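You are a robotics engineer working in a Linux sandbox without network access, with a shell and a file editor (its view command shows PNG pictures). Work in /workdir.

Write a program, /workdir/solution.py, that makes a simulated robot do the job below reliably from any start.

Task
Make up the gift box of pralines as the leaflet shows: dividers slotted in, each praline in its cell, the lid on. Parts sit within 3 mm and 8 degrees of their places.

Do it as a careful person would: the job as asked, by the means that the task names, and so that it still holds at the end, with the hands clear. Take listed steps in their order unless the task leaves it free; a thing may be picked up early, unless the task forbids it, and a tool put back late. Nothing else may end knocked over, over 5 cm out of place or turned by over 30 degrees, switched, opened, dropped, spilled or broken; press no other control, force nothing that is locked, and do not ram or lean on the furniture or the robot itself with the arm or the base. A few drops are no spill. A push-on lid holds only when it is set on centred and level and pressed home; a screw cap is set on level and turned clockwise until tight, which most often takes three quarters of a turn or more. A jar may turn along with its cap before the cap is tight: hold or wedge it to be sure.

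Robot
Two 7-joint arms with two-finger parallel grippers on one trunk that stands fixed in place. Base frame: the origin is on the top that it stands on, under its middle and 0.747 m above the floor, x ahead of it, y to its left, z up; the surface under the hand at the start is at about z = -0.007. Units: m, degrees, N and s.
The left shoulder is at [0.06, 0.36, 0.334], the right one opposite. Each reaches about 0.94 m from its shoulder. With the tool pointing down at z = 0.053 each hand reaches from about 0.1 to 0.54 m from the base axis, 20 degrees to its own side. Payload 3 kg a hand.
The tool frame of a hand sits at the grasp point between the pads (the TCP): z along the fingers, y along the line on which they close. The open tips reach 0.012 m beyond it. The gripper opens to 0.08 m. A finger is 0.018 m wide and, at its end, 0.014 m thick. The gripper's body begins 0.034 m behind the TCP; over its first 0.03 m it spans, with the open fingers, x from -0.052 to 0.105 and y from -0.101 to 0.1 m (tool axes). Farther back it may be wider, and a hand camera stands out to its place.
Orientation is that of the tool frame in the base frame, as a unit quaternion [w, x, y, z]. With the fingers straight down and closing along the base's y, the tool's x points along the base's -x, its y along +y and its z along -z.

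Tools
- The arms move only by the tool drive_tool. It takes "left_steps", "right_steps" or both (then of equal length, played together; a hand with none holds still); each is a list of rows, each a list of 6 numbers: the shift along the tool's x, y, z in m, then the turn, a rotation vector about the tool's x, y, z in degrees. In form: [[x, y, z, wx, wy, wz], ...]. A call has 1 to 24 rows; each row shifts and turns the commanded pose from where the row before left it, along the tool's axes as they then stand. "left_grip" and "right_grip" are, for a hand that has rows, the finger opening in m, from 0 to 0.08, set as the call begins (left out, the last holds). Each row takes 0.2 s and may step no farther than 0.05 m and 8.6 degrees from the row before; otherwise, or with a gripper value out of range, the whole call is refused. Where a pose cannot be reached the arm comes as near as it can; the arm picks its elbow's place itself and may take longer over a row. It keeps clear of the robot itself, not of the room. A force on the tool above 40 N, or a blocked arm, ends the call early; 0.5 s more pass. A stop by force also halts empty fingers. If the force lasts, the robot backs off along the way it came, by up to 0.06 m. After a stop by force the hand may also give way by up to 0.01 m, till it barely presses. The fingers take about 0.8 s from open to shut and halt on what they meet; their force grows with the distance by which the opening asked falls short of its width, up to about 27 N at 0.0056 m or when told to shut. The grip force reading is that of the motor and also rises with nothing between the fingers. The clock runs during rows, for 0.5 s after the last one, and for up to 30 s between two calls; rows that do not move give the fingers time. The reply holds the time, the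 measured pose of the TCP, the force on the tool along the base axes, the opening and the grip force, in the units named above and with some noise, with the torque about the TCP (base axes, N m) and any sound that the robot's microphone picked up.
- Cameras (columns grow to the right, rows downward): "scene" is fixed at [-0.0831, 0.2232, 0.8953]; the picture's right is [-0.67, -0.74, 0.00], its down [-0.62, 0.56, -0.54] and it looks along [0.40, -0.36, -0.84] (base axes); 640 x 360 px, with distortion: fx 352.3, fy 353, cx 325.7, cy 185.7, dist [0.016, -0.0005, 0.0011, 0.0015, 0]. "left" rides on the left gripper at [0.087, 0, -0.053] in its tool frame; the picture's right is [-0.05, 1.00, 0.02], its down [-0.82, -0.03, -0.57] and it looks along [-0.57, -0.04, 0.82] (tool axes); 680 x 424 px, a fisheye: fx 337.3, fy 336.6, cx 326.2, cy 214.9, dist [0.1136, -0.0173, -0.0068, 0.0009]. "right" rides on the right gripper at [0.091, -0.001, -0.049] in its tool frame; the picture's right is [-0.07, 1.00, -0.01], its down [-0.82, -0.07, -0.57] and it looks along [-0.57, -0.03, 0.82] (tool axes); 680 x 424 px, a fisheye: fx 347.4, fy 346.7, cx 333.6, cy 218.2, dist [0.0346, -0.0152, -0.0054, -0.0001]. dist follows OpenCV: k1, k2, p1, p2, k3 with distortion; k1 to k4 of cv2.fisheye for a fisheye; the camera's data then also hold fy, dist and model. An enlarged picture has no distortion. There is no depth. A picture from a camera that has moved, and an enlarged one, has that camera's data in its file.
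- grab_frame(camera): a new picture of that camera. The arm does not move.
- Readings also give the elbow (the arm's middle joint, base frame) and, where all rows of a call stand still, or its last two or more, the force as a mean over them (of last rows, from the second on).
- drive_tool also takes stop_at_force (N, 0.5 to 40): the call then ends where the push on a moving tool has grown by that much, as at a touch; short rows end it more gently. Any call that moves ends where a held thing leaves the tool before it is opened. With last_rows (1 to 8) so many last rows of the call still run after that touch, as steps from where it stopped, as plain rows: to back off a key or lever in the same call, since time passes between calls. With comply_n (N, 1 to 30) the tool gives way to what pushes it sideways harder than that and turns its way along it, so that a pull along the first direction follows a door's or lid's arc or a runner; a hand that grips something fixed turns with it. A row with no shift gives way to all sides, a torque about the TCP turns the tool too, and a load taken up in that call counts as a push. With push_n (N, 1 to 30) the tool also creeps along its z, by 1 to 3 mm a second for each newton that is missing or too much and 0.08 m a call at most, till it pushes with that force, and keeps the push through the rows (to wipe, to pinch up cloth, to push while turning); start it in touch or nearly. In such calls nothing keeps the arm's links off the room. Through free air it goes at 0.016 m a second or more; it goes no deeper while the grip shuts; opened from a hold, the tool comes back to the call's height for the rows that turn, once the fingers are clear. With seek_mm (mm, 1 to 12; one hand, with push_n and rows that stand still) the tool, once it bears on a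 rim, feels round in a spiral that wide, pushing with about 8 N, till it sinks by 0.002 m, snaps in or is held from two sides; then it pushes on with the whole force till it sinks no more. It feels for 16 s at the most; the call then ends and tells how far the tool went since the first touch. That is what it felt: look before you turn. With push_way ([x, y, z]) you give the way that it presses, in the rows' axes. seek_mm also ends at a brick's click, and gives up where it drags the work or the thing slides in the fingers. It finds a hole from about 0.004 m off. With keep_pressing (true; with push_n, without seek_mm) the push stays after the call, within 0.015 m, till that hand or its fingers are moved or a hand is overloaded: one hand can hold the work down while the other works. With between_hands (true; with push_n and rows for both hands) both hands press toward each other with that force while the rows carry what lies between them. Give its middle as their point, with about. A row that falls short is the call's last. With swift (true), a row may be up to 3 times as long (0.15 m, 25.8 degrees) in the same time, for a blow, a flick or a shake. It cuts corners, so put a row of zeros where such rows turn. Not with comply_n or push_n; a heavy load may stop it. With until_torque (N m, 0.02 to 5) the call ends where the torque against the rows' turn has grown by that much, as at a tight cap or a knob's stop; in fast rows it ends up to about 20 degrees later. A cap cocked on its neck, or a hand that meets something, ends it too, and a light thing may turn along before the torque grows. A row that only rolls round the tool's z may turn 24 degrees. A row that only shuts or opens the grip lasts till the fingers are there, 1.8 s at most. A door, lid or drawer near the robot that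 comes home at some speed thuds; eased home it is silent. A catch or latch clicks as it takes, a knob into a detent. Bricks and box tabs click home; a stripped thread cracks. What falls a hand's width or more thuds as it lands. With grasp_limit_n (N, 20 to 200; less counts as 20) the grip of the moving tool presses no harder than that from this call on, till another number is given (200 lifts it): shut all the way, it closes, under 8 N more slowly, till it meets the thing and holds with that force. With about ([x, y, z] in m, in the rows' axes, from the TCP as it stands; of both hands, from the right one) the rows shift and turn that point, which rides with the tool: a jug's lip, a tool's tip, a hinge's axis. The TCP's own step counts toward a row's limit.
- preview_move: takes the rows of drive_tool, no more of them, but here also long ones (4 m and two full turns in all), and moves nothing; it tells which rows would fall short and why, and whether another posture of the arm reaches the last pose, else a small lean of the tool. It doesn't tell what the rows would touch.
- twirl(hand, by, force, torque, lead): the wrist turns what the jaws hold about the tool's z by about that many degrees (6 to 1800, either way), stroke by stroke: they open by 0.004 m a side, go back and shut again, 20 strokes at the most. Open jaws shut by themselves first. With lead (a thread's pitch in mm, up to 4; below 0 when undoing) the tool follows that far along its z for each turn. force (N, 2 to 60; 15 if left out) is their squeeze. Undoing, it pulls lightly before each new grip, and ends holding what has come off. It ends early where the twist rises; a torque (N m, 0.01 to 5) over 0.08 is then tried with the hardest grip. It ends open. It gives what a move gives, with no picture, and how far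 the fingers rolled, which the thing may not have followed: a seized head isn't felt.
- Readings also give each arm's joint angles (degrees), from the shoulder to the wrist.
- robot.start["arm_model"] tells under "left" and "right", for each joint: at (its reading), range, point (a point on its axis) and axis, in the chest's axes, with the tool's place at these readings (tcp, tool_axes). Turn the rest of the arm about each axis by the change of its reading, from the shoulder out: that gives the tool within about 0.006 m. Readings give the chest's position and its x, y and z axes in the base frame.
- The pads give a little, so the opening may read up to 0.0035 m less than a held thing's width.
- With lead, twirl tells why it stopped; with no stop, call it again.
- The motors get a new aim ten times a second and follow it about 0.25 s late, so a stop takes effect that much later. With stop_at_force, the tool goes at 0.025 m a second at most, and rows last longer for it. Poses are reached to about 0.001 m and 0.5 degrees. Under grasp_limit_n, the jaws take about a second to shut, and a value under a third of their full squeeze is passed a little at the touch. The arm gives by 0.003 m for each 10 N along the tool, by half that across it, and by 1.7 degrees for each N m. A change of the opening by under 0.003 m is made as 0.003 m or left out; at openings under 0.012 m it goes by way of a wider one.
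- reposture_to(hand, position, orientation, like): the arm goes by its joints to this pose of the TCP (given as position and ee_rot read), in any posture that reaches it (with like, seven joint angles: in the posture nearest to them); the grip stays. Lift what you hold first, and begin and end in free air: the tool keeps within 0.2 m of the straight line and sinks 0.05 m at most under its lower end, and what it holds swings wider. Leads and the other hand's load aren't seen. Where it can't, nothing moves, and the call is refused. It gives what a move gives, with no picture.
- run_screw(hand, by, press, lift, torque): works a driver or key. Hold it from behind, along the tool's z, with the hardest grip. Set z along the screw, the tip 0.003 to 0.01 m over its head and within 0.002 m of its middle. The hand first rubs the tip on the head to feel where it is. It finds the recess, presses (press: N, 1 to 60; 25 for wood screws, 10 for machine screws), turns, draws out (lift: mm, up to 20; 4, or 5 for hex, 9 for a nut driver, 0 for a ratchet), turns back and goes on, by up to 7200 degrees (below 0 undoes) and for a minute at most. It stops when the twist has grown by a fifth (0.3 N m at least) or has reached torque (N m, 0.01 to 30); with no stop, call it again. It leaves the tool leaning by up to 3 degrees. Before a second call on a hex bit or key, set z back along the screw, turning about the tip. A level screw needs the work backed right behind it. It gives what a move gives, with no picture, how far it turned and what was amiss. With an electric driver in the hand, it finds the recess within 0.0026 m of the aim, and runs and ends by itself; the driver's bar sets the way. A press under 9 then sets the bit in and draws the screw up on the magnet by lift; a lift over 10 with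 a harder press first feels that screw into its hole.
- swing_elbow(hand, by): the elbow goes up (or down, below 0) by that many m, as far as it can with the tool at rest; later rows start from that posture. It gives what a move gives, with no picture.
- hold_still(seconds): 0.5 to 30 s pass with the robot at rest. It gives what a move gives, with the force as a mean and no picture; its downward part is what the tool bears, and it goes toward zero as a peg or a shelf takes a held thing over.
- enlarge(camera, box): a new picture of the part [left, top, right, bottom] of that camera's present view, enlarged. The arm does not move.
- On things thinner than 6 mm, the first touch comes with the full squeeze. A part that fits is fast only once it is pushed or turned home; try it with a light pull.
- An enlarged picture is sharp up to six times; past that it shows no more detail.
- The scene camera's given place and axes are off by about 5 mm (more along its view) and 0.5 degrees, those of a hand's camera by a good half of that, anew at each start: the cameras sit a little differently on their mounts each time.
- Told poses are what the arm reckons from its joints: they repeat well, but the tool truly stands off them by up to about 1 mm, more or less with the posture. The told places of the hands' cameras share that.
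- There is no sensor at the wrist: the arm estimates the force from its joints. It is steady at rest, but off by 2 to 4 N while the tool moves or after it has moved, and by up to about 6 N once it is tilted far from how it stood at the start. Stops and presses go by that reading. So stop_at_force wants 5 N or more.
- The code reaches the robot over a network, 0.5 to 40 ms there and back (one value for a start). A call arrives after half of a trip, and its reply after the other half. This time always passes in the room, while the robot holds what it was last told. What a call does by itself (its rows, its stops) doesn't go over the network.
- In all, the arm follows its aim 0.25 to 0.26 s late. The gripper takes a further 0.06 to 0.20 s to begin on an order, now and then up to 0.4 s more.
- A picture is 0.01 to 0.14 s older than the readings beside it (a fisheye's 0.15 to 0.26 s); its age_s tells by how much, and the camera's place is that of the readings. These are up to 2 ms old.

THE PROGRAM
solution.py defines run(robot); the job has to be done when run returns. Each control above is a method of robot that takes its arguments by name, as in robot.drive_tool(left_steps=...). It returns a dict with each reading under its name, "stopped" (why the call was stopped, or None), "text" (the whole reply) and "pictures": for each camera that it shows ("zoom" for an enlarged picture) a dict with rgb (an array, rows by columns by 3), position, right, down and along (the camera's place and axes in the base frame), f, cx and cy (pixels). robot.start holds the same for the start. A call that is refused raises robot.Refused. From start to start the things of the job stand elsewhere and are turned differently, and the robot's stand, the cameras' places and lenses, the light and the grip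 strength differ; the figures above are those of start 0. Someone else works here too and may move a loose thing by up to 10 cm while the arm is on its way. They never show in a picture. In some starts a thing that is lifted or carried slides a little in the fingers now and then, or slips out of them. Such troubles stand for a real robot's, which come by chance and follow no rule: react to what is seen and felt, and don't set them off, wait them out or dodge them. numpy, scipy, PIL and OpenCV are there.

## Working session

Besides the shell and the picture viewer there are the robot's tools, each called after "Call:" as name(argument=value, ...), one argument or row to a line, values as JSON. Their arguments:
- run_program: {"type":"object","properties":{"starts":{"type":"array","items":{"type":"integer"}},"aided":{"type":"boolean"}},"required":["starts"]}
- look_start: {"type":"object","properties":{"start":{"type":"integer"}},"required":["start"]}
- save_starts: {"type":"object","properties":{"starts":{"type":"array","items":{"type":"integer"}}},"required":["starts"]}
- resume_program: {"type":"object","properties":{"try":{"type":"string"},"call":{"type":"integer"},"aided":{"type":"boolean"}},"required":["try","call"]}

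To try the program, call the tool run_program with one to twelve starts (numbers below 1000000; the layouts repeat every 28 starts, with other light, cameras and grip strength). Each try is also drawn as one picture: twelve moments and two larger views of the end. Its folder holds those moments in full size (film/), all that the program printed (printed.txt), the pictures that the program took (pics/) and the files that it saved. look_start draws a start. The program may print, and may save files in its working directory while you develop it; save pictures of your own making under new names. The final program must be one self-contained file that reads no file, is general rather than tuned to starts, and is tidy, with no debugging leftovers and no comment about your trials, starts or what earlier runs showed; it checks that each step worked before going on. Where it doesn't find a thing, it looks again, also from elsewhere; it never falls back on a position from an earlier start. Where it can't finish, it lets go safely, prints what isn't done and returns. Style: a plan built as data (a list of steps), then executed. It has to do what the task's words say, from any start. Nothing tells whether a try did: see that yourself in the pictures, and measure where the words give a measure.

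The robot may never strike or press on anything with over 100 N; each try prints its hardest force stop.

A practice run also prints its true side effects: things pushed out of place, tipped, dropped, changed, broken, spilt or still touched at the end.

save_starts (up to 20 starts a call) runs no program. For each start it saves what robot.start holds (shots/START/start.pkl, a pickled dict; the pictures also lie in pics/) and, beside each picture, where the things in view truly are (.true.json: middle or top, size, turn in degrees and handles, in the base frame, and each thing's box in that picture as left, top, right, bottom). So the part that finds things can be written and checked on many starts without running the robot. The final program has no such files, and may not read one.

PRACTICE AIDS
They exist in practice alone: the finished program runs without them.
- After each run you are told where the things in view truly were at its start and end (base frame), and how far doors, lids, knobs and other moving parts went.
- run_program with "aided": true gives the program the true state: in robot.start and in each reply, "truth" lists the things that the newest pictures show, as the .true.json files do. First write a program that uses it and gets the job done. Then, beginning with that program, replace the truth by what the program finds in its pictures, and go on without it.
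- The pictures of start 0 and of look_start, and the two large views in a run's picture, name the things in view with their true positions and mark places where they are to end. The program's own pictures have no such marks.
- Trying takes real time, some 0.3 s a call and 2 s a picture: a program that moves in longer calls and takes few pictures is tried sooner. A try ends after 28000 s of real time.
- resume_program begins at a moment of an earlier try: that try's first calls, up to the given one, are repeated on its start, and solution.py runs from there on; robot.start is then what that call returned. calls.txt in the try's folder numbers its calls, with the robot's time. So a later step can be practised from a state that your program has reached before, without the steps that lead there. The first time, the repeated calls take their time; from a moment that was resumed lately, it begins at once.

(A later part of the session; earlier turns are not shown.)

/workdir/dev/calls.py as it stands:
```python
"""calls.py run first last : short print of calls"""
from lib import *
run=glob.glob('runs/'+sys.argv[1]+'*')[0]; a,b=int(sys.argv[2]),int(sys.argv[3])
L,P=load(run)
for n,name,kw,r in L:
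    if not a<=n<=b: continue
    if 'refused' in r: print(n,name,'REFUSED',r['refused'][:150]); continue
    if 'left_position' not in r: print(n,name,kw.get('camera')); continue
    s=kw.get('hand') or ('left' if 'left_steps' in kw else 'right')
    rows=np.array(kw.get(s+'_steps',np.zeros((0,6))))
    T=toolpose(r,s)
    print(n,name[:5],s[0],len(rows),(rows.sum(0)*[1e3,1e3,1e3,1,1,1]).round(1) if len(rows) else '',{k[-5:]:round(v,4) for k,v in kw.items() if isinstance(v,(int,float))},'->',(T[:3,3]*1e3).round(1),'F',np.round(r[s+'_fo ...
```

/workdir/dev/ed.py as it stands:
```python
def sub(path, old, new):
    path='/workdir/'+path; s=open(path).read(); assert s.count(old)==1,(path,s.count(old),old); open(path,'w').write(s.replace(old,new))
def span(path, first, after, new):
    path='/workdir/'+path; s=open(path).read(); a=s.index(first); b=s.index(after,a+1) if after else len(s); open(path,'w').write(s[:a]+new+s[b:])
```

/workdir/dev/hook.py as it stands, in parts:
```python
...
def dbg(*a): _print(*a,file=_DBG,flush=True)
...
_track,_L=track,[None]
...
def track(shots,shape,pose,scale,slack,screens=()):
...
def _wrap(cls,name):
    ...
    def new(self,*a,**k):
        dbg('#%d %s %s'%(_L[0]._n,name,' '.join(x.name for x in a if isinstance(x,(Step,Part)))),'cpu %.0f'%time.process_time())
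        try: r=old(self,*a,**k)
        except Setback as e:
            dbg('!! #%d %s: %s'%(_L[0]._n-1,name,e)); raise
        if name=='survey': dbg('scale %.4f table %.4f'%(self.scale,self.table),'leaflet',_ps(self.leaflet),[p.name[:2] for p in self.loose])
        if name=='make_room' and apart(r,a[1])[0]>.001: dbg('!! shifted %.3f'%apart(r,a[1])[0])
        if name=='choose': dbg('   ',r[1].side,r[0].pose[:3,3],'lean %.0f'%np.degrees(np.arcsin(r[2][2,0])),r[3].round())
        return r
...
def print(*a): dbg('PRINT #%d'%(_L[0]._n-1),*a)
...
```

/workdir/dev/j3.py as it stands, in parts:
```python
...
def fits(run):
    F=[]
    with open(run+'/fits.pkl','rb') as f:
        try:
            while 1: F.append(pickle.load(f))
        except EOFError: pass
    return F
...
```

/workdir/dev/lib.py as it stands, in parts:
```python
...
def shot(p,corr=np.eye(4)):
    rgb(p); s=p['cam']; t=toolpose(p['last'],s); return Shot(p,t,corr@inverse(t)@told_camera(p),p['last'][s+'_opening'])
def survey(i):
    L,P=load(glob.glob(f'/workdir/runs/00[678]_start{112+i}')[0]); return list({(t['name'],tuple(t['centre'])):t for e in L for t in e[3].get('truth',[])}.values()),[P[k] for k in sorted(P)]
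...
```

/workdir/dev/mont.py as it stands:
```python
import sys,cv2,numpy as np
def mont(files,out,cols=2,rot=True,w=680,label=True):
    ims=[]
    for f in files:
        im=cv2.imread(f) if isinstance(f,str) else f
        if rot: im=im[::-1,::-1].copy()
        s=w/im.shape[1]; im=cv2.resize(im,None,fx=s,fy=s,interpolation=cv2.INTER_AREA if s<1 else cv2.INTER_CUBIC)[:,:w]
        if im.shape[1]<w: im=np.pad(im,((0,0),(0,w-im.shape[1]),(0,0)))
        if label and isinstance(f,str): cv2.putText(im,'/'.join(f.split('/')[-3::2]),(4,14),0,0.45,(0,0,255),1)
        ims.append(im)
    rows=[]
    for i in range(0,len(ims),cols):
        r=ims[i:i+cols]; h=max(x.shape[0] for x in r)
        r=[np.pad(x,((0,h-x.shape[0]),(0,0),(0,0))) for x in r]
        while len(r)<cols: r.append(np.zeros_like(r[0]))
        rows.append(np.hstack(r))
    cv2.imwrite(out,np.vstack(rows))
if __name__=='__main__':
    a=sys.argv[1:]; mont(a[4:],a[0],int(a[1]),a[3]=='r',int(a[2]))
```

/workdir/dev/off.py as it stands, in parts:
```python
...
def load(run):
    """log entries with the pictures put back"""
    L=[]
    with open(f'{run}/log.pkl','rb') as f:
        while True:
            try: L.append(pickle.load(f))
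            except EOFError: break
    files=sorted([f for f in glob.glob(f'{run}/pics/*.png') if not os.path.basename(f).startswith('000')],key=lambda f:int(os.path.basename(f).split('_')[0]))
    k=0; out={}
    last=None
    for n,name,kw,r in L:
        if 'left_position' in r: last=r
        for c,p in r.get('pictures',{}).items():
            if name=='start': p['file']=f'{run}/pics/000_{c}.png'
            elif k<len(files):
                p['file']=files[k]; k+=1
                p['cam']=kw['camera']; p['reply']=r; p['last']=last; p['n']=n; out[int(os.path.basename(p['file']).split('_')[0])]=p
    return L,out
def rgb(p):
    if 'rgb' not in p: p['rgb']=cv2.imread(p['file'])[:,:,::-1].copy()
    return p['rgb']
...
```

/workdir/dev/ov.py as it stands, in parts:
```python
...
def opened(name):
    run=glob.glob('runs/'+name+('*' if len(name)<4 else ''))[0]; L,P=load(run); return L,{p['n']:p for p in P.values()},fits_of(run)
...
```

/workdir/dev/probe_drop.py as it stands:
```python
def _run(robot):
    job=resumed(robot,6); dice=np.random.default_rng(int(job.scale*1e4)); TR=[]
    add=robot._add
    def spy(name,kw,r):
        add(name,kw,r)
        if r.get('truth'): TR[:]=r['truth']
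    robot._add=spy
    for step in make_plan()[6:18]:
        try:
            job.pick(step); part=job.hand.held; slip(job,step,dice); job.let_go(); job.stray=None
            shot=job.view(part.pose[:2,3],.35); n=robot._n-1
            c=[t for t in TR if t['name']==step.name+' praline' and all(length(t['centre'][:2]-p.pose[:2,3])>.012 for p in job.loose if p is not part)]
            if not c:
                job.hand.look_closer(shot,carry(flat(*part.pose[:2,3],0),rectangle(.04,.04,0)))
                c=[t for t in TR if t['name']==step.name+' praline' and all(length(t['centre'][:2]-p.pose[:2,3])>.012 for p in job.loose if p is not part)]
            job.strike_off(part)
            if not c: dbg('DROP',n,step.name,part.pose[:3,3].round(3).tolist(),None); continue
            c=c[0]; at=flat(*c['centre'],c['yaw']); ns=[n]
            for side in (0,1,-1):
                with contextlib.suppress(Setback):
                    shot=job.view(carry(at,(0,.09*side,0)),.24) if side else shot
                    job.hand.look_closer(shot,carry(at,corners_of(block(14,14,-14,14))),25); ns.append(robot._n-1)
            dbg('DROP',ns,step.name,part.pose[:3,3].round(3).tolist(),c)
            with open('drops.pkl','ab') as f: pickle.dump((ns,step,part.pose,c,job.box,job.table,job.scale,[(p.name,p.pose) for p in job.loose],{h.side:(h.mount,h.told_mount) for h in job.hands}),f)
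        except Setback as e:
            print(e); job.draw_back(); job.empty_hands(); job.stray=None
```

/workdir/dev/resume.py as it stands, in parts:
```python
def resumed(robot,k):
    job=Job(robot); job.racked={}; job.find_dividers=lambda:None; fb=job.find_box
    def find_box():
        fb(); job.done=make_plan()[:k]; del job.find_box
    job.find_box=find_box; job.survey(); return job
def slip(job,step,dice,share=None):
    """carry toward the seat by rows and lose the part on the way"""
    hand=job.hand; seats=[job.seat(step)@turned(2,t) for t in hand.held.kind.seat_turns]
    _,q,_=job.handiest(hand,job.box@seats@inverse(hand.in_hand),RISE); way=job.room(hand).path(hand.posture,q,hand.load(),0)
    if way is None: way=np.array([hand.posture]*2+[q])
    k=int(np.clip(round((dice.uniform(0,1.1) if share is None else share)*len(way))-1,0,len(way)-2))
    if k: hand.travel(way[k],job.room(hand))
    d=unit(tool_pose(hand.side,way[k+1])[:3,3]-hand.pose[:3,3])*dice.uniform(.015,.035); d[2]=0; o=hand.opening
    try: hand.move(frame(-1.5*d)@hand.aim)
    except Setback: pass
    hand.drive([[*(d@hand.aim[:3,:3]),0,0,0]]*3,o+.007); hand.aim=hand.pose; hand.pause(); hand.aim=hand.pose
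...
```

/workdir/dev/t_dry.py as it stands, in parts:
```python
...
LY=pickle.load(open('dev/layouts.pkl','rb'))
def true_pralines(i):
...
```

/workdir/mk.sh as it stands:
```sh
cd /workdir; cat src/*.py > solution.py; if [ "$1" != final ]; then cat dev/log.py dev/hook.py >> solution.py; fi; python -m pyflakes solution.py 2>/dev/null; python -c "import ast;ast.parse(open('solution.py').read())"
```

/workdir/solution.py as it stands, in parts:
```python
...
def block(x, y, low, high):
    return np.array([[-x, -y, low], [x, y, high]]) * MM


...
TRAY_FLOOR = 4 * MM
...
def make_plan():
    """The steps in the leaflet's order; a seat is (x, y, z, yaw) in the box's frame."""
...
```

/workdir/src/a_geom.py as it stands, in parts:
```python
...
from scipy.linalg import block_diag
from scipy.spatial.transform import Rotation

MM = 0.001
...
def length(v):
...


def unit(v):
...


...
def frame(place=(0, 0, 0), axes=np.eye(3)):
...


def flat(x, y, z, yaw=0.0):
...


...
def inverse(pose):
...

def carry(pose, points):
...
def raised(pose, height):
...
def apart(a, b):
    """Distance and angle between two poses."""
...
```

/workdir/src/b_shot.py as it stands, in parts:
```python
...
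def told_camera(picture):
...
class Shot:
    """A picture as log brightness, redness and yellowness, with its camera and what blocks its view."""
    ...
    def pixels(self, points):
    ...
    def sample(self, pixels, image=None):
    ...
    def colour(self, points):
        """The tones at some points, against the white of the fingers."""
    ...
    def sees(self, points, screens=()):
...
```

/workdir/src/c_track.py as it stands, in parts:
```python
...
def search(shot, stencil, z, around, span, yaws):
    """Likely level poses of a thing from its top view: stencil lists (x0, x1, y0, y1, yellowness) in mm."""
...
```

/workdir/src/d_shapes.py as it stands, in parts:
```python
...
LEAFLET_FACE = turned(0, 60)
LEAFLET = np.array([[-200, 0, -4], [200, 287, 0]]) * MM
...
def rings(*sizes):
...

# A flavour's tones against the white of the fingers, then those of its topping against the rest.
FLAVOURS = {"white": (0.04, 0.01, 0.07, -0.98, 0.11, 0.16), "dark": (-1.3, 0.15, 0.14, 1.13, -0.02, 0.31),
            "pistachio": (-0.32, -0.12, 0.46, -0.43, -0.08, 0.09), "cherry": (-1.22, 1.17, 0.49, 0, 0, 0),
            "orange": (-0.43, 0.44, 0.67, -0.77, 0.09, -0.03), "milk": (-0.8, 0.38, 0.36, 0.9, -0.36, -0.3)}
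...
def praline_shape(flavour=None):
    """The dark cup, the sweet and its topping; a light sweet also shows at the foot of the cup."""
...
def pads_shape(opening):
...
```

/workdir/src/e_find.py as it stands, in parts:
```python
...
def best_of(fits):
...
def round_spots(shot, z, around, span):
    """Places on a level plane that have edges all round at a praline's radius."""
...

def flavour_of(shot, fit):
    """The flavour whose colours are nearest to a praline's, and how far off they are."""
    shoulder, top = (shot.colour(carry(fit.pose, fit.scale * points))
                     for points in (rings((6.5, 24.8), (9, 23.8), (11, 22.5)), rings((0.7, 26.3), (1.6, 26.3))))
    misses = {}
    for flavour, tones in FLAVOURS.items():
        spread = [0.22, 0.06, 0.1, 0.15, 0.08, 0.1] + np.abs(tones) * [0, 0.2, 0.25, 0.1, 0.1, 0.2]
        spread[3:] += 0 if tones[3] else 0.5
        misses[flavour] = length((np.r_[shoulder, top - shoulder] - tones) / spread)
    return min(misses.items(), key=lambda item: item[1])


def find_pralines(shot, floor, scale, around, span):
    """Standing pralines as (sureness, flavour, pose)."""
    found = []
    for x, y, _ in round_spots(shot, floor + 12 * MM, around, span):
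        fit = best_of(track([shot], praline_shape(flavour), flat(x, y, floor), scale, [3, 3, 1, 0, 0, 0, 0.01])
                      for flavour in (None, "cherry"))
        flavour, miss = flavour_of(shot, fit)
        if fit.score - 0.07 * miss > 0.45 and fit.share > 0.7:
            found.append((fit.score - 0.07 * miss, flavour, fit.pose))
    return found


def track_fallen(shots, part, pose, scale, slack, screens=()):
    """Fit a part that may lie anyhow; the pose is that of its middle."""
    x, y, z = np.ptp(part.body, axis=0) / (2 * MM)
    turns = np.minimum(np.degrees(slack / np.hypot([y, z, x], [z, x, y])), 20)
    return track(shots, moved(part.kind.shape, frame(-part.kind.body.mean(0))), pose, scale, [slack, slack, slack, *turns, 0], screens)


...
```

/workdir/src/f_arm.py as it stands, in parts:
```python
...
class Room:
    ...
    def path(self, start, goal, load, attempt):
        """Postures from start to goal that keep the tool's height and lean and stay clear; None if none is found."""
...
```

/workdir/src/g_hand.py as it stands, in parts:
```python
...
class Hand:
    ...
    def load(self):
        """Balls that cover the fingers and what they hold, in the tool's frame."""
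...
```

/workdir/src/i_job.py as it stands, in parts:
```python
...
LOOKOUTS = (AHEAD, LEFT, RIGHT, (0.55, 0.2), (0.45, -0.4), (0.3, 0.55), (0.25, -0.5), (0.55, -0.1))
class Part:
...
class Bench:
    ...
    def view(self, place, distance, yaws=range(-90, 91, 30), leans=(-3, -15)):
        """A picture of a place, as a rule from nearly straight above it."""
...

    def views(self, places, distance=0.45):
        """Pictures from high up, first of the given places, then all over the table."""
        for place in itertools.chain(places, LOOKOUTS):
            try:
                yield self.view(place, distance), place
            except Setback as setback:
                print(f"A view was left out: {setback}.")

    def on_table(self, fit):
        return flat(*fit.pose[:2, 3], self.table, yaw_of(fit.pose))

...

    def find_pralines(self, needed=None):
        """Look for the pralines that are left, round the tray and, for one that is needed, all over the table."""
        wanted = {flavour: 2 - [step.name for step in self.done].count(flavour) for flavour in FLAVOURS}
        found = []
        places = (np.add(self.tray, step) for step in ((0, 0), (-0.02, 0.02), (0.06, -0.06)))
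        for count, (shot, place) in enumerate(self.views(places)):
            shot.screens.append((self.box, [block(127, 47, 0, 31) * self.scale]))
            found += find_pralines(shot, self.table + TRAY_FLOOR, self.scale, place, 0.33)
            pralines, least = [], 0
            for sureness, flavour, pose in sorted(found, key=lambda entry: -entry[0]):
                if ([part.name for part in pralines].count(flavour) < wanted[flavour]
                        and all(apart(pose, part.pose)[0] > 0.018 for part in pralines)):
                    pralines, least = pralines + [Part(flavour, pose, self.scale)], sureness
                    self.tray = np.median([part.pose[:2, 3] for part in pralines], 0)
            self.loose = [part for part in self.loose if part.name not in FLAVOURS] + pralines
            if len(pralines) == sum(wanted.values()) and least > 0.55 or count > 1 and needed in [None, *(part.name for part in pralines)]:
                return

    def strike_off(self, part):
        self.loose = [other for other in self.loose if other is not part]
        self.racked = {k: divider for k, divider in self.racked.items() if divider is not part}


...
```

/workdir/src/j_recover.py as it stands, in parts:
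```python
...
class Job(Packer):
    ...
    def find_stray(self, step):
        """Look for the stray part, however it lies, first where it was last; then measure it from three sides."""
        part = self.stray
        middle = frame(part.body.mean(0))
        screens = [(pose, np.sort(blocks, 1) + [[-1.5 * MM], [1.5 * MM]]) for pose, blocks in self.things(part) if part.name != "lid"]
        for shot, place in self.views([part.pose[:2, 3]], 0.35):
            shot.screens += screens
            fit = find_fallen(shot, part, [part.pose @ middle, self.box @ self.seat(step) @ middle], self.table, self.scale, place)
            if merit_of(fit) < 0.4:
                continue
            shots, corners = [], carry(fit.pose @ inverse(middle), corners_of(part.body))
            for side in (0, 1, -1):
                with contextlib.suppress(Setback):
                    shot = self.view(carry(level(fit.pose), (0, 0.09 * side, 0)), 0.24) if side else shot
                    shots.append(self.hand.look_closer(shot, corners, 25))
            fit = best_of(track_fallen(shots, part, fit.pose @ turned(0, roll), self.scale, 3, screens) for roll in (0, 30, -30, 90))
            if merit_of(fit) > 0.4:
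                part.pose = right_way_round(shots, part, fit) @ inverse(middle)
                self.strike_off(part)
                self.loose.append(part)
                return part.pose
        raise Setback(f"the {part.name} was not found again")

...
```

```bash
cd /workdir; sed -i "s/^    k=0; out={}/    k=max(0,len(files)-sum(len(r.get('pictures',{})) for n,name,kw,r in L[1:])); out={}/" dev/off.py; grep -E '^def ' dev/lib.py | cut -c1-150; cat > dev/t_col.py <<'E'
"""colours of true pralines in far and near views"""
from ov import *
from t_dry import true_pralines, LY
import re
from multiprocessing import Pool
def mounts(B,F):
    M={}
    for e in F:
        if e[1]!='calibrate': M[B[max(k for k in B if k<=e[0])]['cam']]=(inverse(e[7])@e[6],inverse(e[7])@told_camera(B[max(k for k in B if k<=e[0])]))
    return M
def shot_at(p,M): rgb(p); m,told=M[p['cam']]; return Shot(p,told_camera(p)@inverse(told),m,p['last'][p['cam']+'_opening'])
def shots_of(src):
    if isinstance(src,int):
        T,P=survey(src); k=2 if P[2]['cam']==P[3]['cam'] else 5
        s=shot(P[k]); s.screens=[]; f=track([s],pads_shape(.08),s.tool,1,[4,3,4,.3,.3,.3,0]); l=LY[src]
        yield (src,3),shot(P[3],inverse(f.pose)@s.tool),[(t['name'].split()[0],t['centre']) for t in T if t['name'].endswith(' praline')],l['z'],l['scale']
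        return
    L,B,F=opened(src); M=mounts(B,F); m=re.search(r'scale (\S+) table (\S+)',open('runs/'+src+'/dbg.txt').read()); far=near=0
    for n in np.random.default_rng(0).permutation(sorted(B)):
        p=B[n]; tp=[(t['name'].split()[0],t['centre']) for t in p['reply'].get('truth') or [] if t['name'].endswith(' praline') and t['tilt']<5 and t['centre'][2]<.022]
        if p['cam'] not in M or 'dist' not in p or len(tp)<4 or not m: continue
        hi=p['position'][2]>.3; far+=hi; near+=not hi
        if (far if hi else near)<=6: yield (src,n),shot_at(p,M),tp,float(m[2]),float(m[1])
def one(src):
    cv2.setNumThreads(1); rec=[]
    for tag,s,tp,table,scale in shots_of(src):
        for fl,c in tp:
            pose=raised(frame(c),-.0129*scale); d=length(s.eye-c)
            if not s.sees(np.array([c]))[0] or d>.6 or (s.eye[2]-c[2])/d<.55: continue
            f=track([s],praline_shape(fl),pose,scale,[1.5,1.5,.3,0,0,0,0])
            if f.share<.8 or f.score<.4: continue
            a,b=(s.colour(carry(f.pose,scale*x)) for x in (rings((6.5,24.8),(9,23.8),(11,22.5)),rings((.7,26.3),(1.6,26.3))))
            raw=np.median(s.sample(s.pixels(carry(f.pose,scale*rings((6.5,24.8),(9,23.8),(11,22.5))))),0)
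            u,v=s.pixels(np.array(c)); h=int(.022/d*340); crop=cv2.resize(cv2.getRectSubPix(np.uint8(s.smooth),(2*h,2*h),(u,v)),(56,56),interpolation=cv2.INTER_CUBIC)
            rec.append((tag,fl,d,np.r_[a,b-a],raw,f.score,crop))
    return rec
SRC=list(range(28))+[r[5:] for a in('024','026','03') for r in sorted(glob.glob('runs/'+a+'*')) if os.path.exists(r+'/fits.pkl')]
if __name__=='__main__':
    rec=sum(Pool(2).map(one,SRC,1),[]); pickle.dump(rec,open('dev/tones.pkl','wb'))
    for fl in FLAVOURS:
        print(fl,FLAVOURS[fl])
        for lo,hi in((0,.25),(.25,.42),(.42,1)):
            v=np.array([r[3] for r in rec if r[1]==fl and lo<r[2]<=hi]); print('  ',len(v),np.median(v,0).round(2),v.std(0).round(2))
    rows=[]
    for fl in FLAVOURS:
        R=[r for r in rec if r[1]==fl]; R=[R[k] for k in np.random.default_rng(1).permutation(len(R))[:22]]; rows.append(np.hstack([r[6] for r in sorted(R,key=lambda r:r[2])]))
    cv2.imwrite('v/a.png',np.vstack(rows)[...,::-1])
E
time python dev/t_col.py 2>&1 | tail -26 | head -c 3000
```

```text
def toolpose(r,side):
def shot(p,corr=np.eye(4)):
def survey(i):
def tonepic(t):
def label(im,s): cv2.putText(im,str(s),(4,14),0,0.45,(0,0,255),1); return im
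def marks(shot,shape,f,screens=()):
def overlay(s,ms,k=2,rot=True):
def ps(f): return 'p %s yaw %.1f zrow %s s %.4f score %.2f share %.2f'%((f.pose[:3,3]*1000).round(1),yaw_of(f.pose),f.pose[2,:3].round(2),f.scale,f.sc
def fitdims(views,make,dims,fixed,rounds=3,mirror=(0,1),pw=1.0):
def back(s,uv,z,pose=np.eye(4)):
white (0.04, 0.01, 0.07, -0.98, 0.11, 0.16)
   24 [ 0.04  0.03  0.16 -1.22  0.22  0.06] [0.16 0.05 0.08 0.15 0.06 0.07]
   32 [ 0.09  0.03  0.12 -1.16  0.21  0.14] [0.1  0.03 0.06 0.19 0.07 0.09]
   131 [ 0.05  0.02  0.1  -1.15  0.15  0.18] [0.09 0.03 0.06 0.25 0.07 0.12]
dark (-1.3, 0.15, 0.14, 1.13, -0.02, 0.31)
   22 [-1.26  0.17  0.13  0.97  0.06  0.6 ] [0.27 0.07 0.1  0.16 0.07 0.1 ]
   32 [-1.17  0.16  0.15  1.    0.    0.52] [0.16 0.04 0.06 0.17 0.05 0.14]
   141 [-1.31  0.15  0.15  1.11 -0.01  0.32] [0.17 0.04 0.07 0.14 0.05 0.09]
pistachio (-0.32, -0.12, 0.46, -0.43, -0.08, 0.09)
   12 [-0.28 -0.16  0.56 -0.43 -0.11 -0.1 ] [0.24 0.04 0.12 0.04 0.02 0.04]
   14 [-0.28 -0.15  0.59 -0.43 -0.1  -0.04] [0.11 0.04 0.08 0.08 0.03 0.07]
   78 [-0.33 -0.12  0.5  -0.45 -0.09  0.09] [0.1  0.03 0.08 0.06 0.02 0.08]
cherry (-1.22, 1.17, 0.49, 0, 0, 0)
   27 [-1.1   1.27  0.61 -0.09  0.18  0.06] [0.26 0.21 0.24 0.16 0.13 0.08]
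   29 [-1.17  1.35  0.74 -0.16  0.27  0.1 ] [0.19 0.27 0.18 0.29 0.21 0.16]
   125 [-1.18  1.18  0.55 -0.1   0.24  0.05] [0.18 0.19 0.21 0.33 0.23 0.13]
orange (-0.43, 0.44, 0.67, -0.77, 0.09, -0.03)
   16 [-0.38  0.58  0.86 -0.74 -0.35 -0.68] [0.27 0.11 0.31 0.11 0.09 0.24]
   11 [-0.42  0.52  1.04 -0.78 -0.12 -0.46] [0.13 0.08 0.23 0.15 0.1  0.23]
   66 [-0.4   0.48  0.76 -0.8   0.05 -0.08] [0.12 0.09 0.19 0.11 0.08 0.16]
milk (-0.8, 0.38, 0.36, 0.9, -0.36, -0.3)
   8 [-0.71  0.43  0.45  0.95 -0.43 -0.35] [0.17 0.09 0.12 0.05 0.06 0.09]
   9 [-0.8   0.41  0.56  0.93 -0.4  -0.44] [0.13 0.04 0.08 0.06 0.06 0.09]
   62 [-0.8   0.38  0.4   0.9  -0.36 -0.33] [0.13 0.07 0.11 0.1  0.07 0.1 ]
real	0m12.483s
user	0m22.089s
sys	0m1.074s
```

View /workdir/v/a.png

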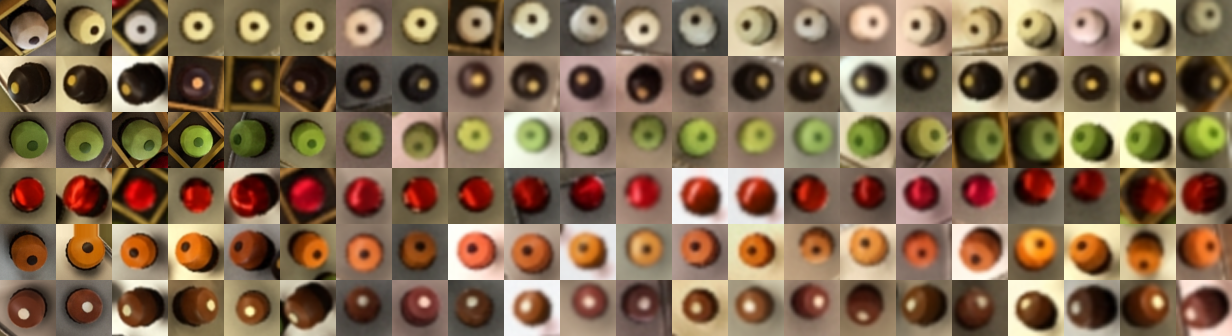

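```bash
cd /workdir/dev; python - <<'E'
from ed import *
span('src/d_shapes.py',"# A flavour's tones against","SWEET = ",'''# A flavour's tones against the white of the fingers, then its topping's brightness against the rest.
FLAVOURS = {"white": (0.04, 0.02, 0.12, -1.1), "dark": (-1.28, 0.15, 0.15, 1.05), "pistachio": (-0.32, -0.13, 0.52, -0.44),
            "cherry": (-1.17, 1.22, 0.6, -0.1), "orange": (-0.4, 0.5, 0.84, -0.78), "milk": (-0.79, 0.39, 0.44, 0.9)}
''')
span('src/e_find.py','def flavour_of(','def find_pralines(','''def tone_misses(tones, flavour):
    """How far tones lie from a flavour's in brightness, saturation and hue, in standard deviations."""
    usual = np.array(FLAVOURS[flavour][:3])
    saturation, (c, s) = length(usual[1:]), unit(usual[1:])
    return (tones - usual) @ [[1, 0, 0], [0, c, -s], [0, s, c]] / [0.2, 0.05 + 0.2 * saturation, 0.035 + 0.06 * saturation]


def flavour_of(shot, fit):
    """The flavour whose colours are nearest to a praline's, and how far off they are."""
    shoulder, top = (shot.colour(carry(fit.pose, fit.scale * points))
                     for points in (rings((6.5, 24.8), (9, 23.8), (11, 22.5)), rings((0.7, 26.3), (1.6, 26.3))))
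    misses = {flavour: length(np.r_[tone_misses(shoulder, flavour), (top[0] - shoulder[0] - tones[3]) / 0.28]) for flavour, tones in FLAVOURS.items()}
    return min(misses.items(), key=lambda item: item[1])


''')
E
cd ..; sh mk.sh; cat > dev/y.py <<'E'
from t_col import *
rec=pickle.load(open('dev/tones.pkl','rb'))
for fl in FLAVOURS:
    v=np.array([r[3] for r in rec if r[1]==fl]); m={g:length(np.c_[tone_misses(v[:,:3],g),(v[:,3]-FLAVOURS[g][3])/.28]) for g in FLAVOURS}
    other=np.min([m[g] for g in m if g!=fl],0); print(fl[:3],tone_misses(v[:,:3],fl).std(0).round(1),np.percentile(m[fl],[50,95,100]).round(1),'margin',(other-m[fl]).min().round(1))
def two(src):
    cv2.setNumThreads(1); out=[]
    for tag,s,tp,table,scale in shots_of(src):
        tp=[(f,c) for f,c in tp if s.sees(np.array([c]))[0] and c[1]<0 and (s.eye[2]-c[2])/length(s.eye-c)>.8]
        if s.eye[2]<.3 or len(tp)<4: continue
        pr=find_pralines(s,table+.004,scale,np.mean([c for f,c in tp],0),.33)
        for f,c in tp:
            hit=[p for p in pr if length(p[2][:2,3]-c[:2])<.01]; out.append((tag,f,hit[0][1] if hit else None,hit[0][0] if hit else 0))
        out+=[(tag,None,p[1],p[0]) for p in pr if min(length(p[2][:2,3]-c[:2]) for f,c in tp)>.12 and p[2][1,3]<-.1]
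    return out
R=sum(Pool(2).map(two,SRC,1),[]); print(len(R),[(r[0],r[1],r[2],round(float(r[3]),2)) for r in R if r[1]!=r[2]][:20])
print({fl[:2]:np.percentile([r[3] for r in R if r[1]==r[2]==fl],[0,10,50]).round(2).tolist() for fl in FLAVOURS})
E
python dev/y.py 2>&1 | tail -12 | head -c 2500
```

```text
whi [0.5 0.9 0.7] [1.3 2.6 3. ] margin 0.2
dar [0.9 0.8 0.7] [1.3 2.9 5.5] margin -1.0
pis [0.7 0.6 0.7] [0.9 2.  2.6] margin 2.5
che [1.  0.7 1.7] [1.9 4.4 5.7] margin -1.3
ora [0.8 0.9 1.3] [1.7 3.  3.8] margin 2.8
mil [0.7 0.7 1.1] [1.4 2.5 2.7] margin 0.8
628 [((0, 3), None, 'orange', 0.56), ((0, 3), None, 'cherry', 0.46), ((0, 3), None, 'orange', 0.56), ((1, 3), 'white', None, 0.0), ((3, 3), 'white', None, 0.0), ((4, 3), None, 'orange', 0.48), ((5, 3), None, 'orange', 0.49), ((5, 3), None, 'orange', 0.46), ((6, 3), 'white', None, 0.0), ((6, 3), None, 'milk', 0.46), ((7, 3), None, 'orange', 0.47), ((7, 3), None, 'orange', 0.48), ((8, 3), None, 'orange', 0.45), ((8, 3), None, 'milk', 0.49), ((10, 3), 'cherry', None, 0.0), ((12, 3), 'white', None, 0.0), ((16, 3), None, 'orange', 0.66), ((16, 3), None, 'cherry', 0.59), ((16, 3), None, 'milk', 0.59), ((16, 3), None, 'pistachio', 0.58)]
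{'wh': [0.46, 0.54, 0.64], 'da': [0.53, 0.7, 0.8], 'pi': [0.51, 0.65, 0.75], 'ch': [0.46, 0.55, 0.72], 'or': [0.62, 0.67, 0.75], 'mi': [0.65, 0.71, 0.8]}
```

```bash
cd /workdir; cat > dev/y.py <<'E'
from t_col import *
def two(src):
    cv2.setNumThreads(1); out=[]
    for tag,s,tp,table,scale in shots_of(src):
        i=src if isinstance(src,int) else int(src.split('start')[1])%28; allp=np.array([c for f,c in true_pralines(i)]+[c for f,c in tp])
        s.screens.append(((LY[i]['leaflet'] if i!=13 else flat(.329,-.103,table,-121))@LEAFLET_FACE,[LEAFLET*1.08]))
        tp=[(f,c) for f,c in tp if s.sees(np.array([c]))[0] and c[1]<0 and (s.eye[2]-c[2])/length(s.eye-c)>.8]
        if s.eye[2]<.3 or len(tp)<4: continue
        hit=set()
        for x,y,_ in round_spots(s,table+.016,np.mean([c for f,c in tp],0),.33):
            fit=best_of(track([s],praline_shape(fl),flat(x,y,table+.004),scale,[3,3,1,0,0,0,.01]) for fl in (None,'cherry')); fl,miss=flavour_of(s,fit)
            f2=track([s],praline_shape(fl),fit.pose,scale,[1,1,1,0,0,0,.01])
            k=[k for k,(f,c) in enumerate(tp) if length(fit.pose[:2,3]-c[:2])<.01]; hit|=set(k)
            if k or length(allp[:,:2]-fit.pose[:2,3]).min()>.045 and length(fit.pose[:2,3]-LY[i]['box'][:2,3])>.16: out.append((tag,tp[k[0]][0] if k else None,fl,fit.score,f2.score,miss,fit.share))
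        out+=[(tag,f,None,0,0,0,1) for k,(f,c) in enumerate(tp) if k not in hit]
    return out
R=sum(Pool(2).map(two,SRC,1),[]); f=lambda r:'%s %s>%s %.2f %.2f m%.1f s%.1f'%(r[0][0],*r[1:])
print([f(r) for r in R if r[1] and (r[1]!=r[2] or r[3]-.07*r[5]<.45 or r[6]<.7)])
print([f(r) for r in sorted([r for r in R if not r[1] and r[6]>.7],key=lambda r:.07*r[5]-r[3])[:8]])
E
python dev/y.py 2>&1 | tail -12 | head -c 2500
```

```text
['1 orange>pistachio 0.25 0.25 m3.7 s1.0', '1 white>None 0.00 0.00 m0.0 s1.0', '3 white>white 0.58 0.58 m2.2 s1.0', '10 cherry>None 0.00 0.00 m0.0 s1.0', '12 white>white 0.53 0.53 m1.9 s1.0', '19 white>white 0.56 0.55 m1.7 s1.0', '19 white>white 0.50 0.53 m2.3 s1.0', '20 white>pistachio 0.45 0.37 m4.2 s1.0', '024_start3 cherry>milk 0.75 0.77 m3.2 s0.9', '024_start3 dark>milk 0.76 0.80 m2.3 s1.0', '024_start3 cherry>milk 0.75 0.77 m3.2 s0.9', '024_start3 dark>milk 0.76 0.80 m2.3 s1.0', '026_start18 cherry>cherry 0.55 0.56 m3.2 s1.0', '026_start18 white>pistachio 0.41 0.37 m4.3 s1.0', '026_start18 cherry>cherry 0.53 0.38 m3.1 s1.0', '026_start18 orange>orange 0.51 0.63 m1.5 s1.0', '026_start18 dark>dark 0.60 0.58 m2.9 s1.0', '026_start18 dark>dark 0.46 0.68 m0.9 s1.0', '026_start18 pistachio>None 0.00 0.00 m0.0 s1.0', '026_start18 white>None 0.00 0.00 m0.0 s1.0', '026_start18 white>white 0.57 0.58 m2.6 s1.0', '026_start18 white>white 0.59 0.59 m2.4 s1.0', '026_start18 white>pistachio 0.39 0.74 m4.3 s1.0', '026_start5 cherry>cherry 0.53 0.55 m1.8 s1.0', '026_start5 white>milk 0.58 0.55 m2.8 s1.0', '026_start5 pistachio>pistachio 0.50 0.43 m4.6 s1.0', '026_start5 dark>cherry 0.51 0.28 m4.0 s1.0', '026_start5 white>None 0.00 0.00 m0.0 s1.0', '026_start5 pistachio>pistachio 0.50 0.44 m4.3 s1.0', '026_start5 dark>dark 0.48 0.48 m2.2 s1.0', '026_start5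 dark>dark 0.59 0.59 m3.4 s1.0', '026_start5 white>None 0.00 0.00 m0.0 s1.0', '030_start9 milk>milk 0.91 0.92 m1.9 s0.6', '032_start9 dark>milk 0.64 0.66 m2.0 s1.0', '033_start46 cherry>cherry 0.43 0.42 m2.7 s1.0', '033_start46 white>milk 0.42 0.43 m3.6 s1.0', '033_start46 pistachio>pistachio 0.45 0.38 m4.2 s1.0', '033_start46 dark>dark 0.50 0.47 m3.4 s1.0', '033_start46 dark>milk 0.53 0.52 m3.3 s1.0', '033_start46 white>None 0.00 0.00 m0.0 s1.0', '033_start46 cherry>cherry 0.45 0.45 m1.9 s1.0', '033_start46 white>milk 0.38 0.39 m3.5 s1.0', '033_start46 white>milk 0.46 0.48 m3.8 s1.0', '033_start46 pistachio>pistachio 0.44 0.38 m3.4 s1.0', '033_start46 dark>dark 0.51 0.48 m3.2 s1.0', '033_start46 dark>dark 0.48 0.50 m1.5 s1.0', '033_start46 cherry>cherry 0.48 0.39 m2.2 s1.0', '033_start46 white>milk 0.46 0.47 m4.0 s1.0', '033_start46 dark>milk 0.53 0.50 m3.3 s1.0', '033_start46 dark>None 0.00 0.00 m0.0 s1.0', '033_start46 white>None 0.00 0.00 m0.0 s1.0', '033_start46 pistachio>None 0.00 0.00 m0.0 s1.0']
['12 None>milk 0.89 0.90 m0.5 s1.0', '18 None>pistachio 0.71 0.70 m0.9 s1.0', '16 None>cherry 0.68 0.59 m2.2 s1.0',
```

```bash
cd /workdir/dev; python - <<'E'
from ed import *
span('src/e_find.py','def flavour_of(','def track_fallen(','''def flavour_misses(shot, fit):
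    """How far a standing praline's colours lie from those of each flavour."""
    shoulder, top = (shot.colour(carry(fit.pose, fit.scale * points))
                     for points in (rings((6.5, 24.8), (9, 23.8), (11, 22.5)), rings((0.7, 26.3), (1.6, 26.3))))
    return length(np.array([[*tone_misses(shoulder, flavour), (top[0] - shoulder[0] - tones[3]) / 0.28] for flavour, tones in FLAVOURS.items()]))


def sight_pralines(shot, floor, scale, around, span):
    """What may be standing pralines: the pose of each, and how sure it is to be of each flavour."""
    fits = [best_of(track([shot], praline_shape(flavour), flat(x, y, floor), scale, [3, 3, 1, 0, 0, 0, 0.01]) for flavour in (None, "cherry"))
            for x, y, _ in round_spots(shot, floor + 12 * MM, around, span)]
    return [(fit.pose, fit.score - 0.07 * flavour_misses(shot, fit)) for fit in fits if fit.share > 0.6]


def deal_flavours(sightings, flavours):
    """Pool the sightings by place and give each of the flavours a place of its own: (flavour, pose, sureness)."""
    poses, sureness = [], np.zeros((0, len(FLAVOURS)))
    for pose, _ in sorted(sightings, key=lambda sighting: -sighting[1].max()):
        if all(apart(pose, other)[0] > 0.02 for other in poses):
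            poses.append(pose)
            sureness = np.vstack([sureness, np.max([sure for other, sure in sightings if apart(pose, other)[0] < 0.01], 0)])
    sureness = sureness[:, [list(FLAVOURS).index(flavour) for flavour in flavours]]
    pairs = zip(*linear_sum_assignment(np.maximum(sureness, 0.42), maximize=True))
    return [(flavours[j], poses[i], sureness[i, j]) for i, j in pairs if sureness[i, j] > 0.42]


''')
sub('src/a_geom.py','from scipy.spatial','from scipy.optimize import linear_sum_assignment\nfrom scipy.spatial')
span('src/i_job.py','    def find_pralines(','    def strike_off(','''    def find_pralines(self, needed=None):
        """Look for the pralines that are left, round the tray and, for one that is needed, all over the table."""
        flavours = [step.name for step in make_plan() if step.name in FLAVOURS and step not in self.done]
        places = (np.add(self.tray, step) for step in ((0, 0), (-0.03, 0.03), (0.05, -0.05), (0.05, 0.05)))
        sightings = []
        for count, (shot, place) in enumerate(self.views(places, (0.45, 0.3, 0.3, 0.3))):
            shot.screens.append((self.box, [block(127, 47, 0, 31) * self.scale]))
            sightings += sight_pralines(shot, self.table + TRAY_FLOOR, self.scale, place, 0.75 * (shot.eye[2] - self.table))
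            found = deal_flavours(sightings, flavours)
            self.loose = [part for part in self.loose if part.name not in FLAVOURS] + [Part(name, pose, self.scale) for name, pose, _ in found]
            self.tray = np.median([pose[:2, 3] for _, pose, _ in found] or [self.tray], 0)
            sure = [name for name, _, sureness in found if sureness > 0.52]
            if count > 0 and len(sure) == len(flavours) or count > 2 and sure and needed in [None, *sure]:
                return

''')
span('src/i_job.py','    def views(','    def on_table(','''    def views(self, places, distances=()):
        """Pictures, from high up unless distances are given: first of the given places, then all over the table."""
        for place, distance in zip(itertools.chain(places, LOOKOUTS), itertools.chain(distances, itertools.repeat(0.45))):
            try:
                yield self.view(place, distance), place
            except Setback as setback:
                print(f"A view was left out: {setback}.")

''')
sub('src/j_recover.py','self.views([part.pose[:2, 3]], 0.35)','self.views([part.pose[:2, 3]], itertools.repeat(0.35))')
sub('dev/probe_drop.py','(ns,step,part','(ns,tuple(step),part')
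sub('dev/hook.py',"        if name=='make_room'","        if name=='find_pralines': dbg('    #%d'%_L[0]._n,_D[0])\n        if name=='make_room'")
open('hook.py','a').write('''_deal,_D=deal_flavours,[None]
def deal_flavours(*a):
    r=_deal(*a); _D[0]=' '.join('%s%.2f'%(n[:2],s) for n,p,s in r); return r
''') if __import__('os').path.exists('hook.py') else open('/workdir/dev/hook.py','a').write('''_deal,_D=deal_flavours,[None]
def deal_flavours(*a):
    r=_deal(*a); _D[0]=' '.join('%s%.2f'%(n[:2],s) for n,p,s in r); return r
''')
E
cd ..; sh mk.sh; tail -3 dev/hook.py; cat > dev/y.py <<'E'
from t_col import *
def two(src):
    cv2.setNumThreads(1)
    for tag,s,tp,table,scale in shots_of(src):
        s.screens.append(((LY[src]['leaflet'] if src!=13 else flat(.329,-.103,table,-121))@LEAFLET_FACE,[LEAFLET*1.08]))
        r=deal_flavours(sight_pralines(s,table+.004,scale,(.3,-.3),.38),list(FLAVOURS)*2); deal_flavours([],['milk'])
        return '%d:%d%s'%(src,len(r),[(f,g) for g,p,_ in r for f,c in tp if length(p[:2,3]-c[:2])<.01 and f!=g] or '')
print(*Pool(2).map(two,range(28),1))
E
python dev/y.py 2>&1 | tail -5 | head -c 1000;  cat dev/resume.py dev/probe_drop.py >> solution.py; python -c "import solution"
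```

```text
_deal,_D=deal_flavours,[None]
def deal_flavours(*a):
    r=_deal(*a); _D[0]=' '.join('%s%.2f'%(n[:2],s) for n,p,s in r); return r
0:12 1:12 2:12 3:12 4:12 5:12 6:12 7:12 8:12 9:12 10:12 11:12 12:11 13:12 14:12 15:12 16:12 17:12 18:11 19:11 20:11 21:12 22:12 23:12 24:12 25:12 26:12 27:12
```

Call:
resume_program(
  try="033_start32",
  call=216,
  aided=true,
)

```text
start 32: the program ran to its end; ended at 703 s after 360 calls; force stops 0; side effects: none; picture: runs/036_start32/film.png
truly, at the start (base frame, m): long praline box middle [0.279, 0.125, 0.008], turned -122.0 degrees; long gold divider middle [0.309, 0.434, 0.014], turned -87.0 degrees; short gold divider middle [0.231, 0.51, 0.014], turned -87.0 degrees; short gold divider middle [0.233, 0.47, 0.014], turned -87.0 degrees; short gold divider middle [0.235, 0.43, 0.014], turned -87.0 degrees; short gold divider middle [0.237, 0.391, 0.014], turned -87.0 degrees; short gold divider middle [0.239, 0.351, 0.014], turned -87.0 degrees; dark praline middle [0.311, -0.113, 0.017], turned -60.0 degrees; white praline middle [0.149, -0.143, 0.017], turned -121.0 degrees; cherry praline middle [0.219, -0.154, 0.017], turned 119.0 degrees; pistachio praline middle [0.282, -0.228, 0.017], turned 172.0 degrees; milk praline middle [0.185, -0.25, 0.017], turned -67.0 degrees; orange praline middle [0.272, -0.173, 0.017], turned 15.0 degrees; dark praline middle [0.195, -0.192, 0.017], turned 65.0 degrees; white praline middle [0.138, -0.26, 0.017], turned -72.0 degrees; cherry praline middle [0.237, -0.298, 0.017], turned 141.0 degrees
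truly, at the end (base frame, m): long praline box middle [0.271, 0.129, 0.008], turned -123.0 degrees; long gold divider middle [0.271, 0.129, 0.01], turned 57.0 degrees; short gold divider middle [0.226, 0.059, 0.01], turned -122.0 degrees; short gold divider middle [0.316, 0.199, 0.01], turned -123.0 degrees; short gold divider middle [0.249, 0.094, 0.01], turned -122.0 degrees; short gold divider middle [0.294, 0.164, 0.01], turned -123.0 degrees; short gold divider middle [0.272, 0.129, 0.01], turned -123.0 degrees; dark praline middle [0.403, -0.012, 0.013], turned -78.0 degrees; white praline middle [0.063, 0.027, 0.013], turned -55.0 degrees; cherry praline middle [0.24, -0.137, 0.017], turned 119.0 degrees; pistachio praline middle [0.299, -0.21, 0.017], turned 171.0 degrees; milk praline middle [0.202, -0.231, 0.017], turned -68.0 degrees; orange praline middle [0.42, 0.16, 0.013], turned 43.0 degrees; dark praline middle [0.227, -0.107, 0.017], turned 53.0 degrees; white praline middle [0.098, 0.018, 0.014], turned -11.0 degrees; cherry praline middle [0.253, -0.28, 0.017], turned 141.0 degrees
```

```bash
cd /workdir; cat > dev/dr.sh <<'E'
grep -hE '^(!! #[0-9]+ [a-z_]+:|DROP|END|Trace|[A-Za-z]*Error|    #)' runs/$1*/dbg.txt | sed -E "s/'(name|size|foot_top_z)': (\[[^]]*\]|'[^']*'),? ?//g; s/'centre': //; s/\[([0-9]+),[0-9, ]*\]/\1/" | cut -c1-150 | head -40
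E
sh dev/dr.sh 036
```

```text
    #38 mi0.84 pi0.82 or0.81 da0.81 mi0.81 ch0.80 pi0.79 or0.79 ch0.78 da0.78 wh0.74 wh0.72
    #58 da0.77 mi0.76 pi0.76 mi0.75 wh0.72 ch0.70 ch0.69 pi0.68 or0.68 da0.67 or0.67 wh0.60
DROP 77 white [0.18, -0.087, 0.049] {[0.063, 0.027, 0.013], 'yaw': -55.0, 'tilt': 0, }
DROP 119 white [0.243, -0.083, 0.064] {[0.063, 0.027, 0.013], 'yaw': -55.0, 'tilt': 0, }
DROP 164 dark [0.357, -0.019, 0.05] {[0.403, -0.012, 0.013], 'yaw': -78.0, 'tilt': 0, }
DROP 205 dark [0.228, -0.055, 0.057] {[0.403, -0.012, 0.013], 'yaw': -78.0, 'tilt': 0, }
!! #221 pick: the pistachio is not where it was
DROP 248 pistachio [0.294, 0.114, 0.05] None
!! #257 pick: the fingers met something over the cherry
!! #268 pick: the fingers met something over the cherry
DROP 291 orange [0.26, -0.064, 0.048] None
DROP 314 orange [0.37, 0.047, 0.05] {[0.42, 0.16, 0.013], 'yaw': 43.0, 'tilt': 0, }
DROP 343 milk [0.183, -0.103, 0.049] None
!! #354 pick: the fingers met something over the milk
END cpu 71
```

```bash
cd /workdir; awk '/^#21[0-9] pick/{f=1} f{print} /#268 pick/{exit}' runs/036_start32/dbg.txt | grep -E 'see_part|lean|calib' | cut -c1-120; python dev/calls.py 036_start32 257 257 | cut -c1-190; python dev/calls.py 036_start32 268 268 | cut -c1-190;  grep calib runs/036_start32/dbg.txt | cut -c1-110; python dev/ov.py 036_start32 3 450 140 100 520 424 221 256 267
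```

```text
    left [ 0.2076 -0.0891  0.0043] lean 12 [ 62.  20.  10. 134.  -8.  39.  -1.]
   #221 see_part p [ 225.4 -102.8    5.1] yaw 0.00 tilt [ 0.04 -0.04] s 1.0406 score 0.44 share 0.94
    left [ 0.2076 -0.0891  0.0043] lean -10 [  48.   18.   21.  142.    9.   21. -100.]
   #230 see_part p [198.5 -77.    4.1] yaw 0.00 tilt [-0.02  0.03] s 1.0406 score 0.81 share 1.00
   #232 see_part p [197.6 -77.4   3.3] yaw -0.00 tilt [-0.02 -0.03] s 1.0406 score 0.83 share 1.00
    left [ 0.2373 -0.1373  0.0042] lean 12 [ 31.  29.  38. 131. -60.  30. -82.]
   #254 see_part p [ 238.1 -137.1    3.6] yaw -0.00 tilt [0.05 0.01] s 1.0406 score 0.68 share 1.00
   #256 see_part p [ 237.6 -136.8    2.9] yaw -0.00 tilt [0.05 0.02] s 1.0406 score 0.70 share 1.00
    left [ 0.2376 -0.1368  0.0029] lean -0 [  3.  54.  67. 126. -68.  53. -66.]
   #265 see_part p [ 237.2 -137.2    2.4] yaw -0.00 tilt [0.03 0.01] s 1.0406 score 0.77 share 1.00
   #267 see_part p [ 237.  -137.1    2.5] yaw -0.00 tilt [0.03 0.02] s 1.0406 score 0.79 share 1.00
257 drive l 6 [-4.8 -0.1 20.1 -0.  -0.   0. ] {'force': 7} -> [ 236.7 -136.6   39.4] F [-0.  1.  0.] o 0.0349 stopped in row 5 (left hand): the force on the tool changed  
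268 drive l 5 [-0.2 -0.1 19.9  0.   0.   0. ] {'force': 7} -> [ 237.4 -137.4   42.6] F [-1. -0.  1.] o 0.0349 stopped in row 3 (left hand): the force on the tool changed  
   #9 calibrate p [ 399.9 -595.3  380. ] yaw -179.91 tilt [0.1 0.1] s 1.0000 score 0.93 share 1.00
   #9 calibrate p [ 399.9 -595.3  380. ] yaw -179.92 tilt [0.1 0.1] s 1.0000 score 0.93 share 1.00
   #9 calibrate p [ 399.9 -595.3  380. ] yaw -179.92 tilt [0.1 0.1] s 1.0000 score 0.93 share 1.00
   #88 calibrate p [399.1 598.6 354. ] yaw -179.92 tilt [ 0.19 -0.15] s 1.0000 score 0.89 share 1.00
   #88 calibrate p [399.1 598.6 354. ] yaw -179.92 tilt [ 0.19 -0.15] s 1.0000 score 0.89 share 1.00
   #88 calibrate p [399.1 598.6 354. ] yaw -179.92 tilt [ 0.19 -0.15] s 1.0000 score 0.89 share 1.00
```

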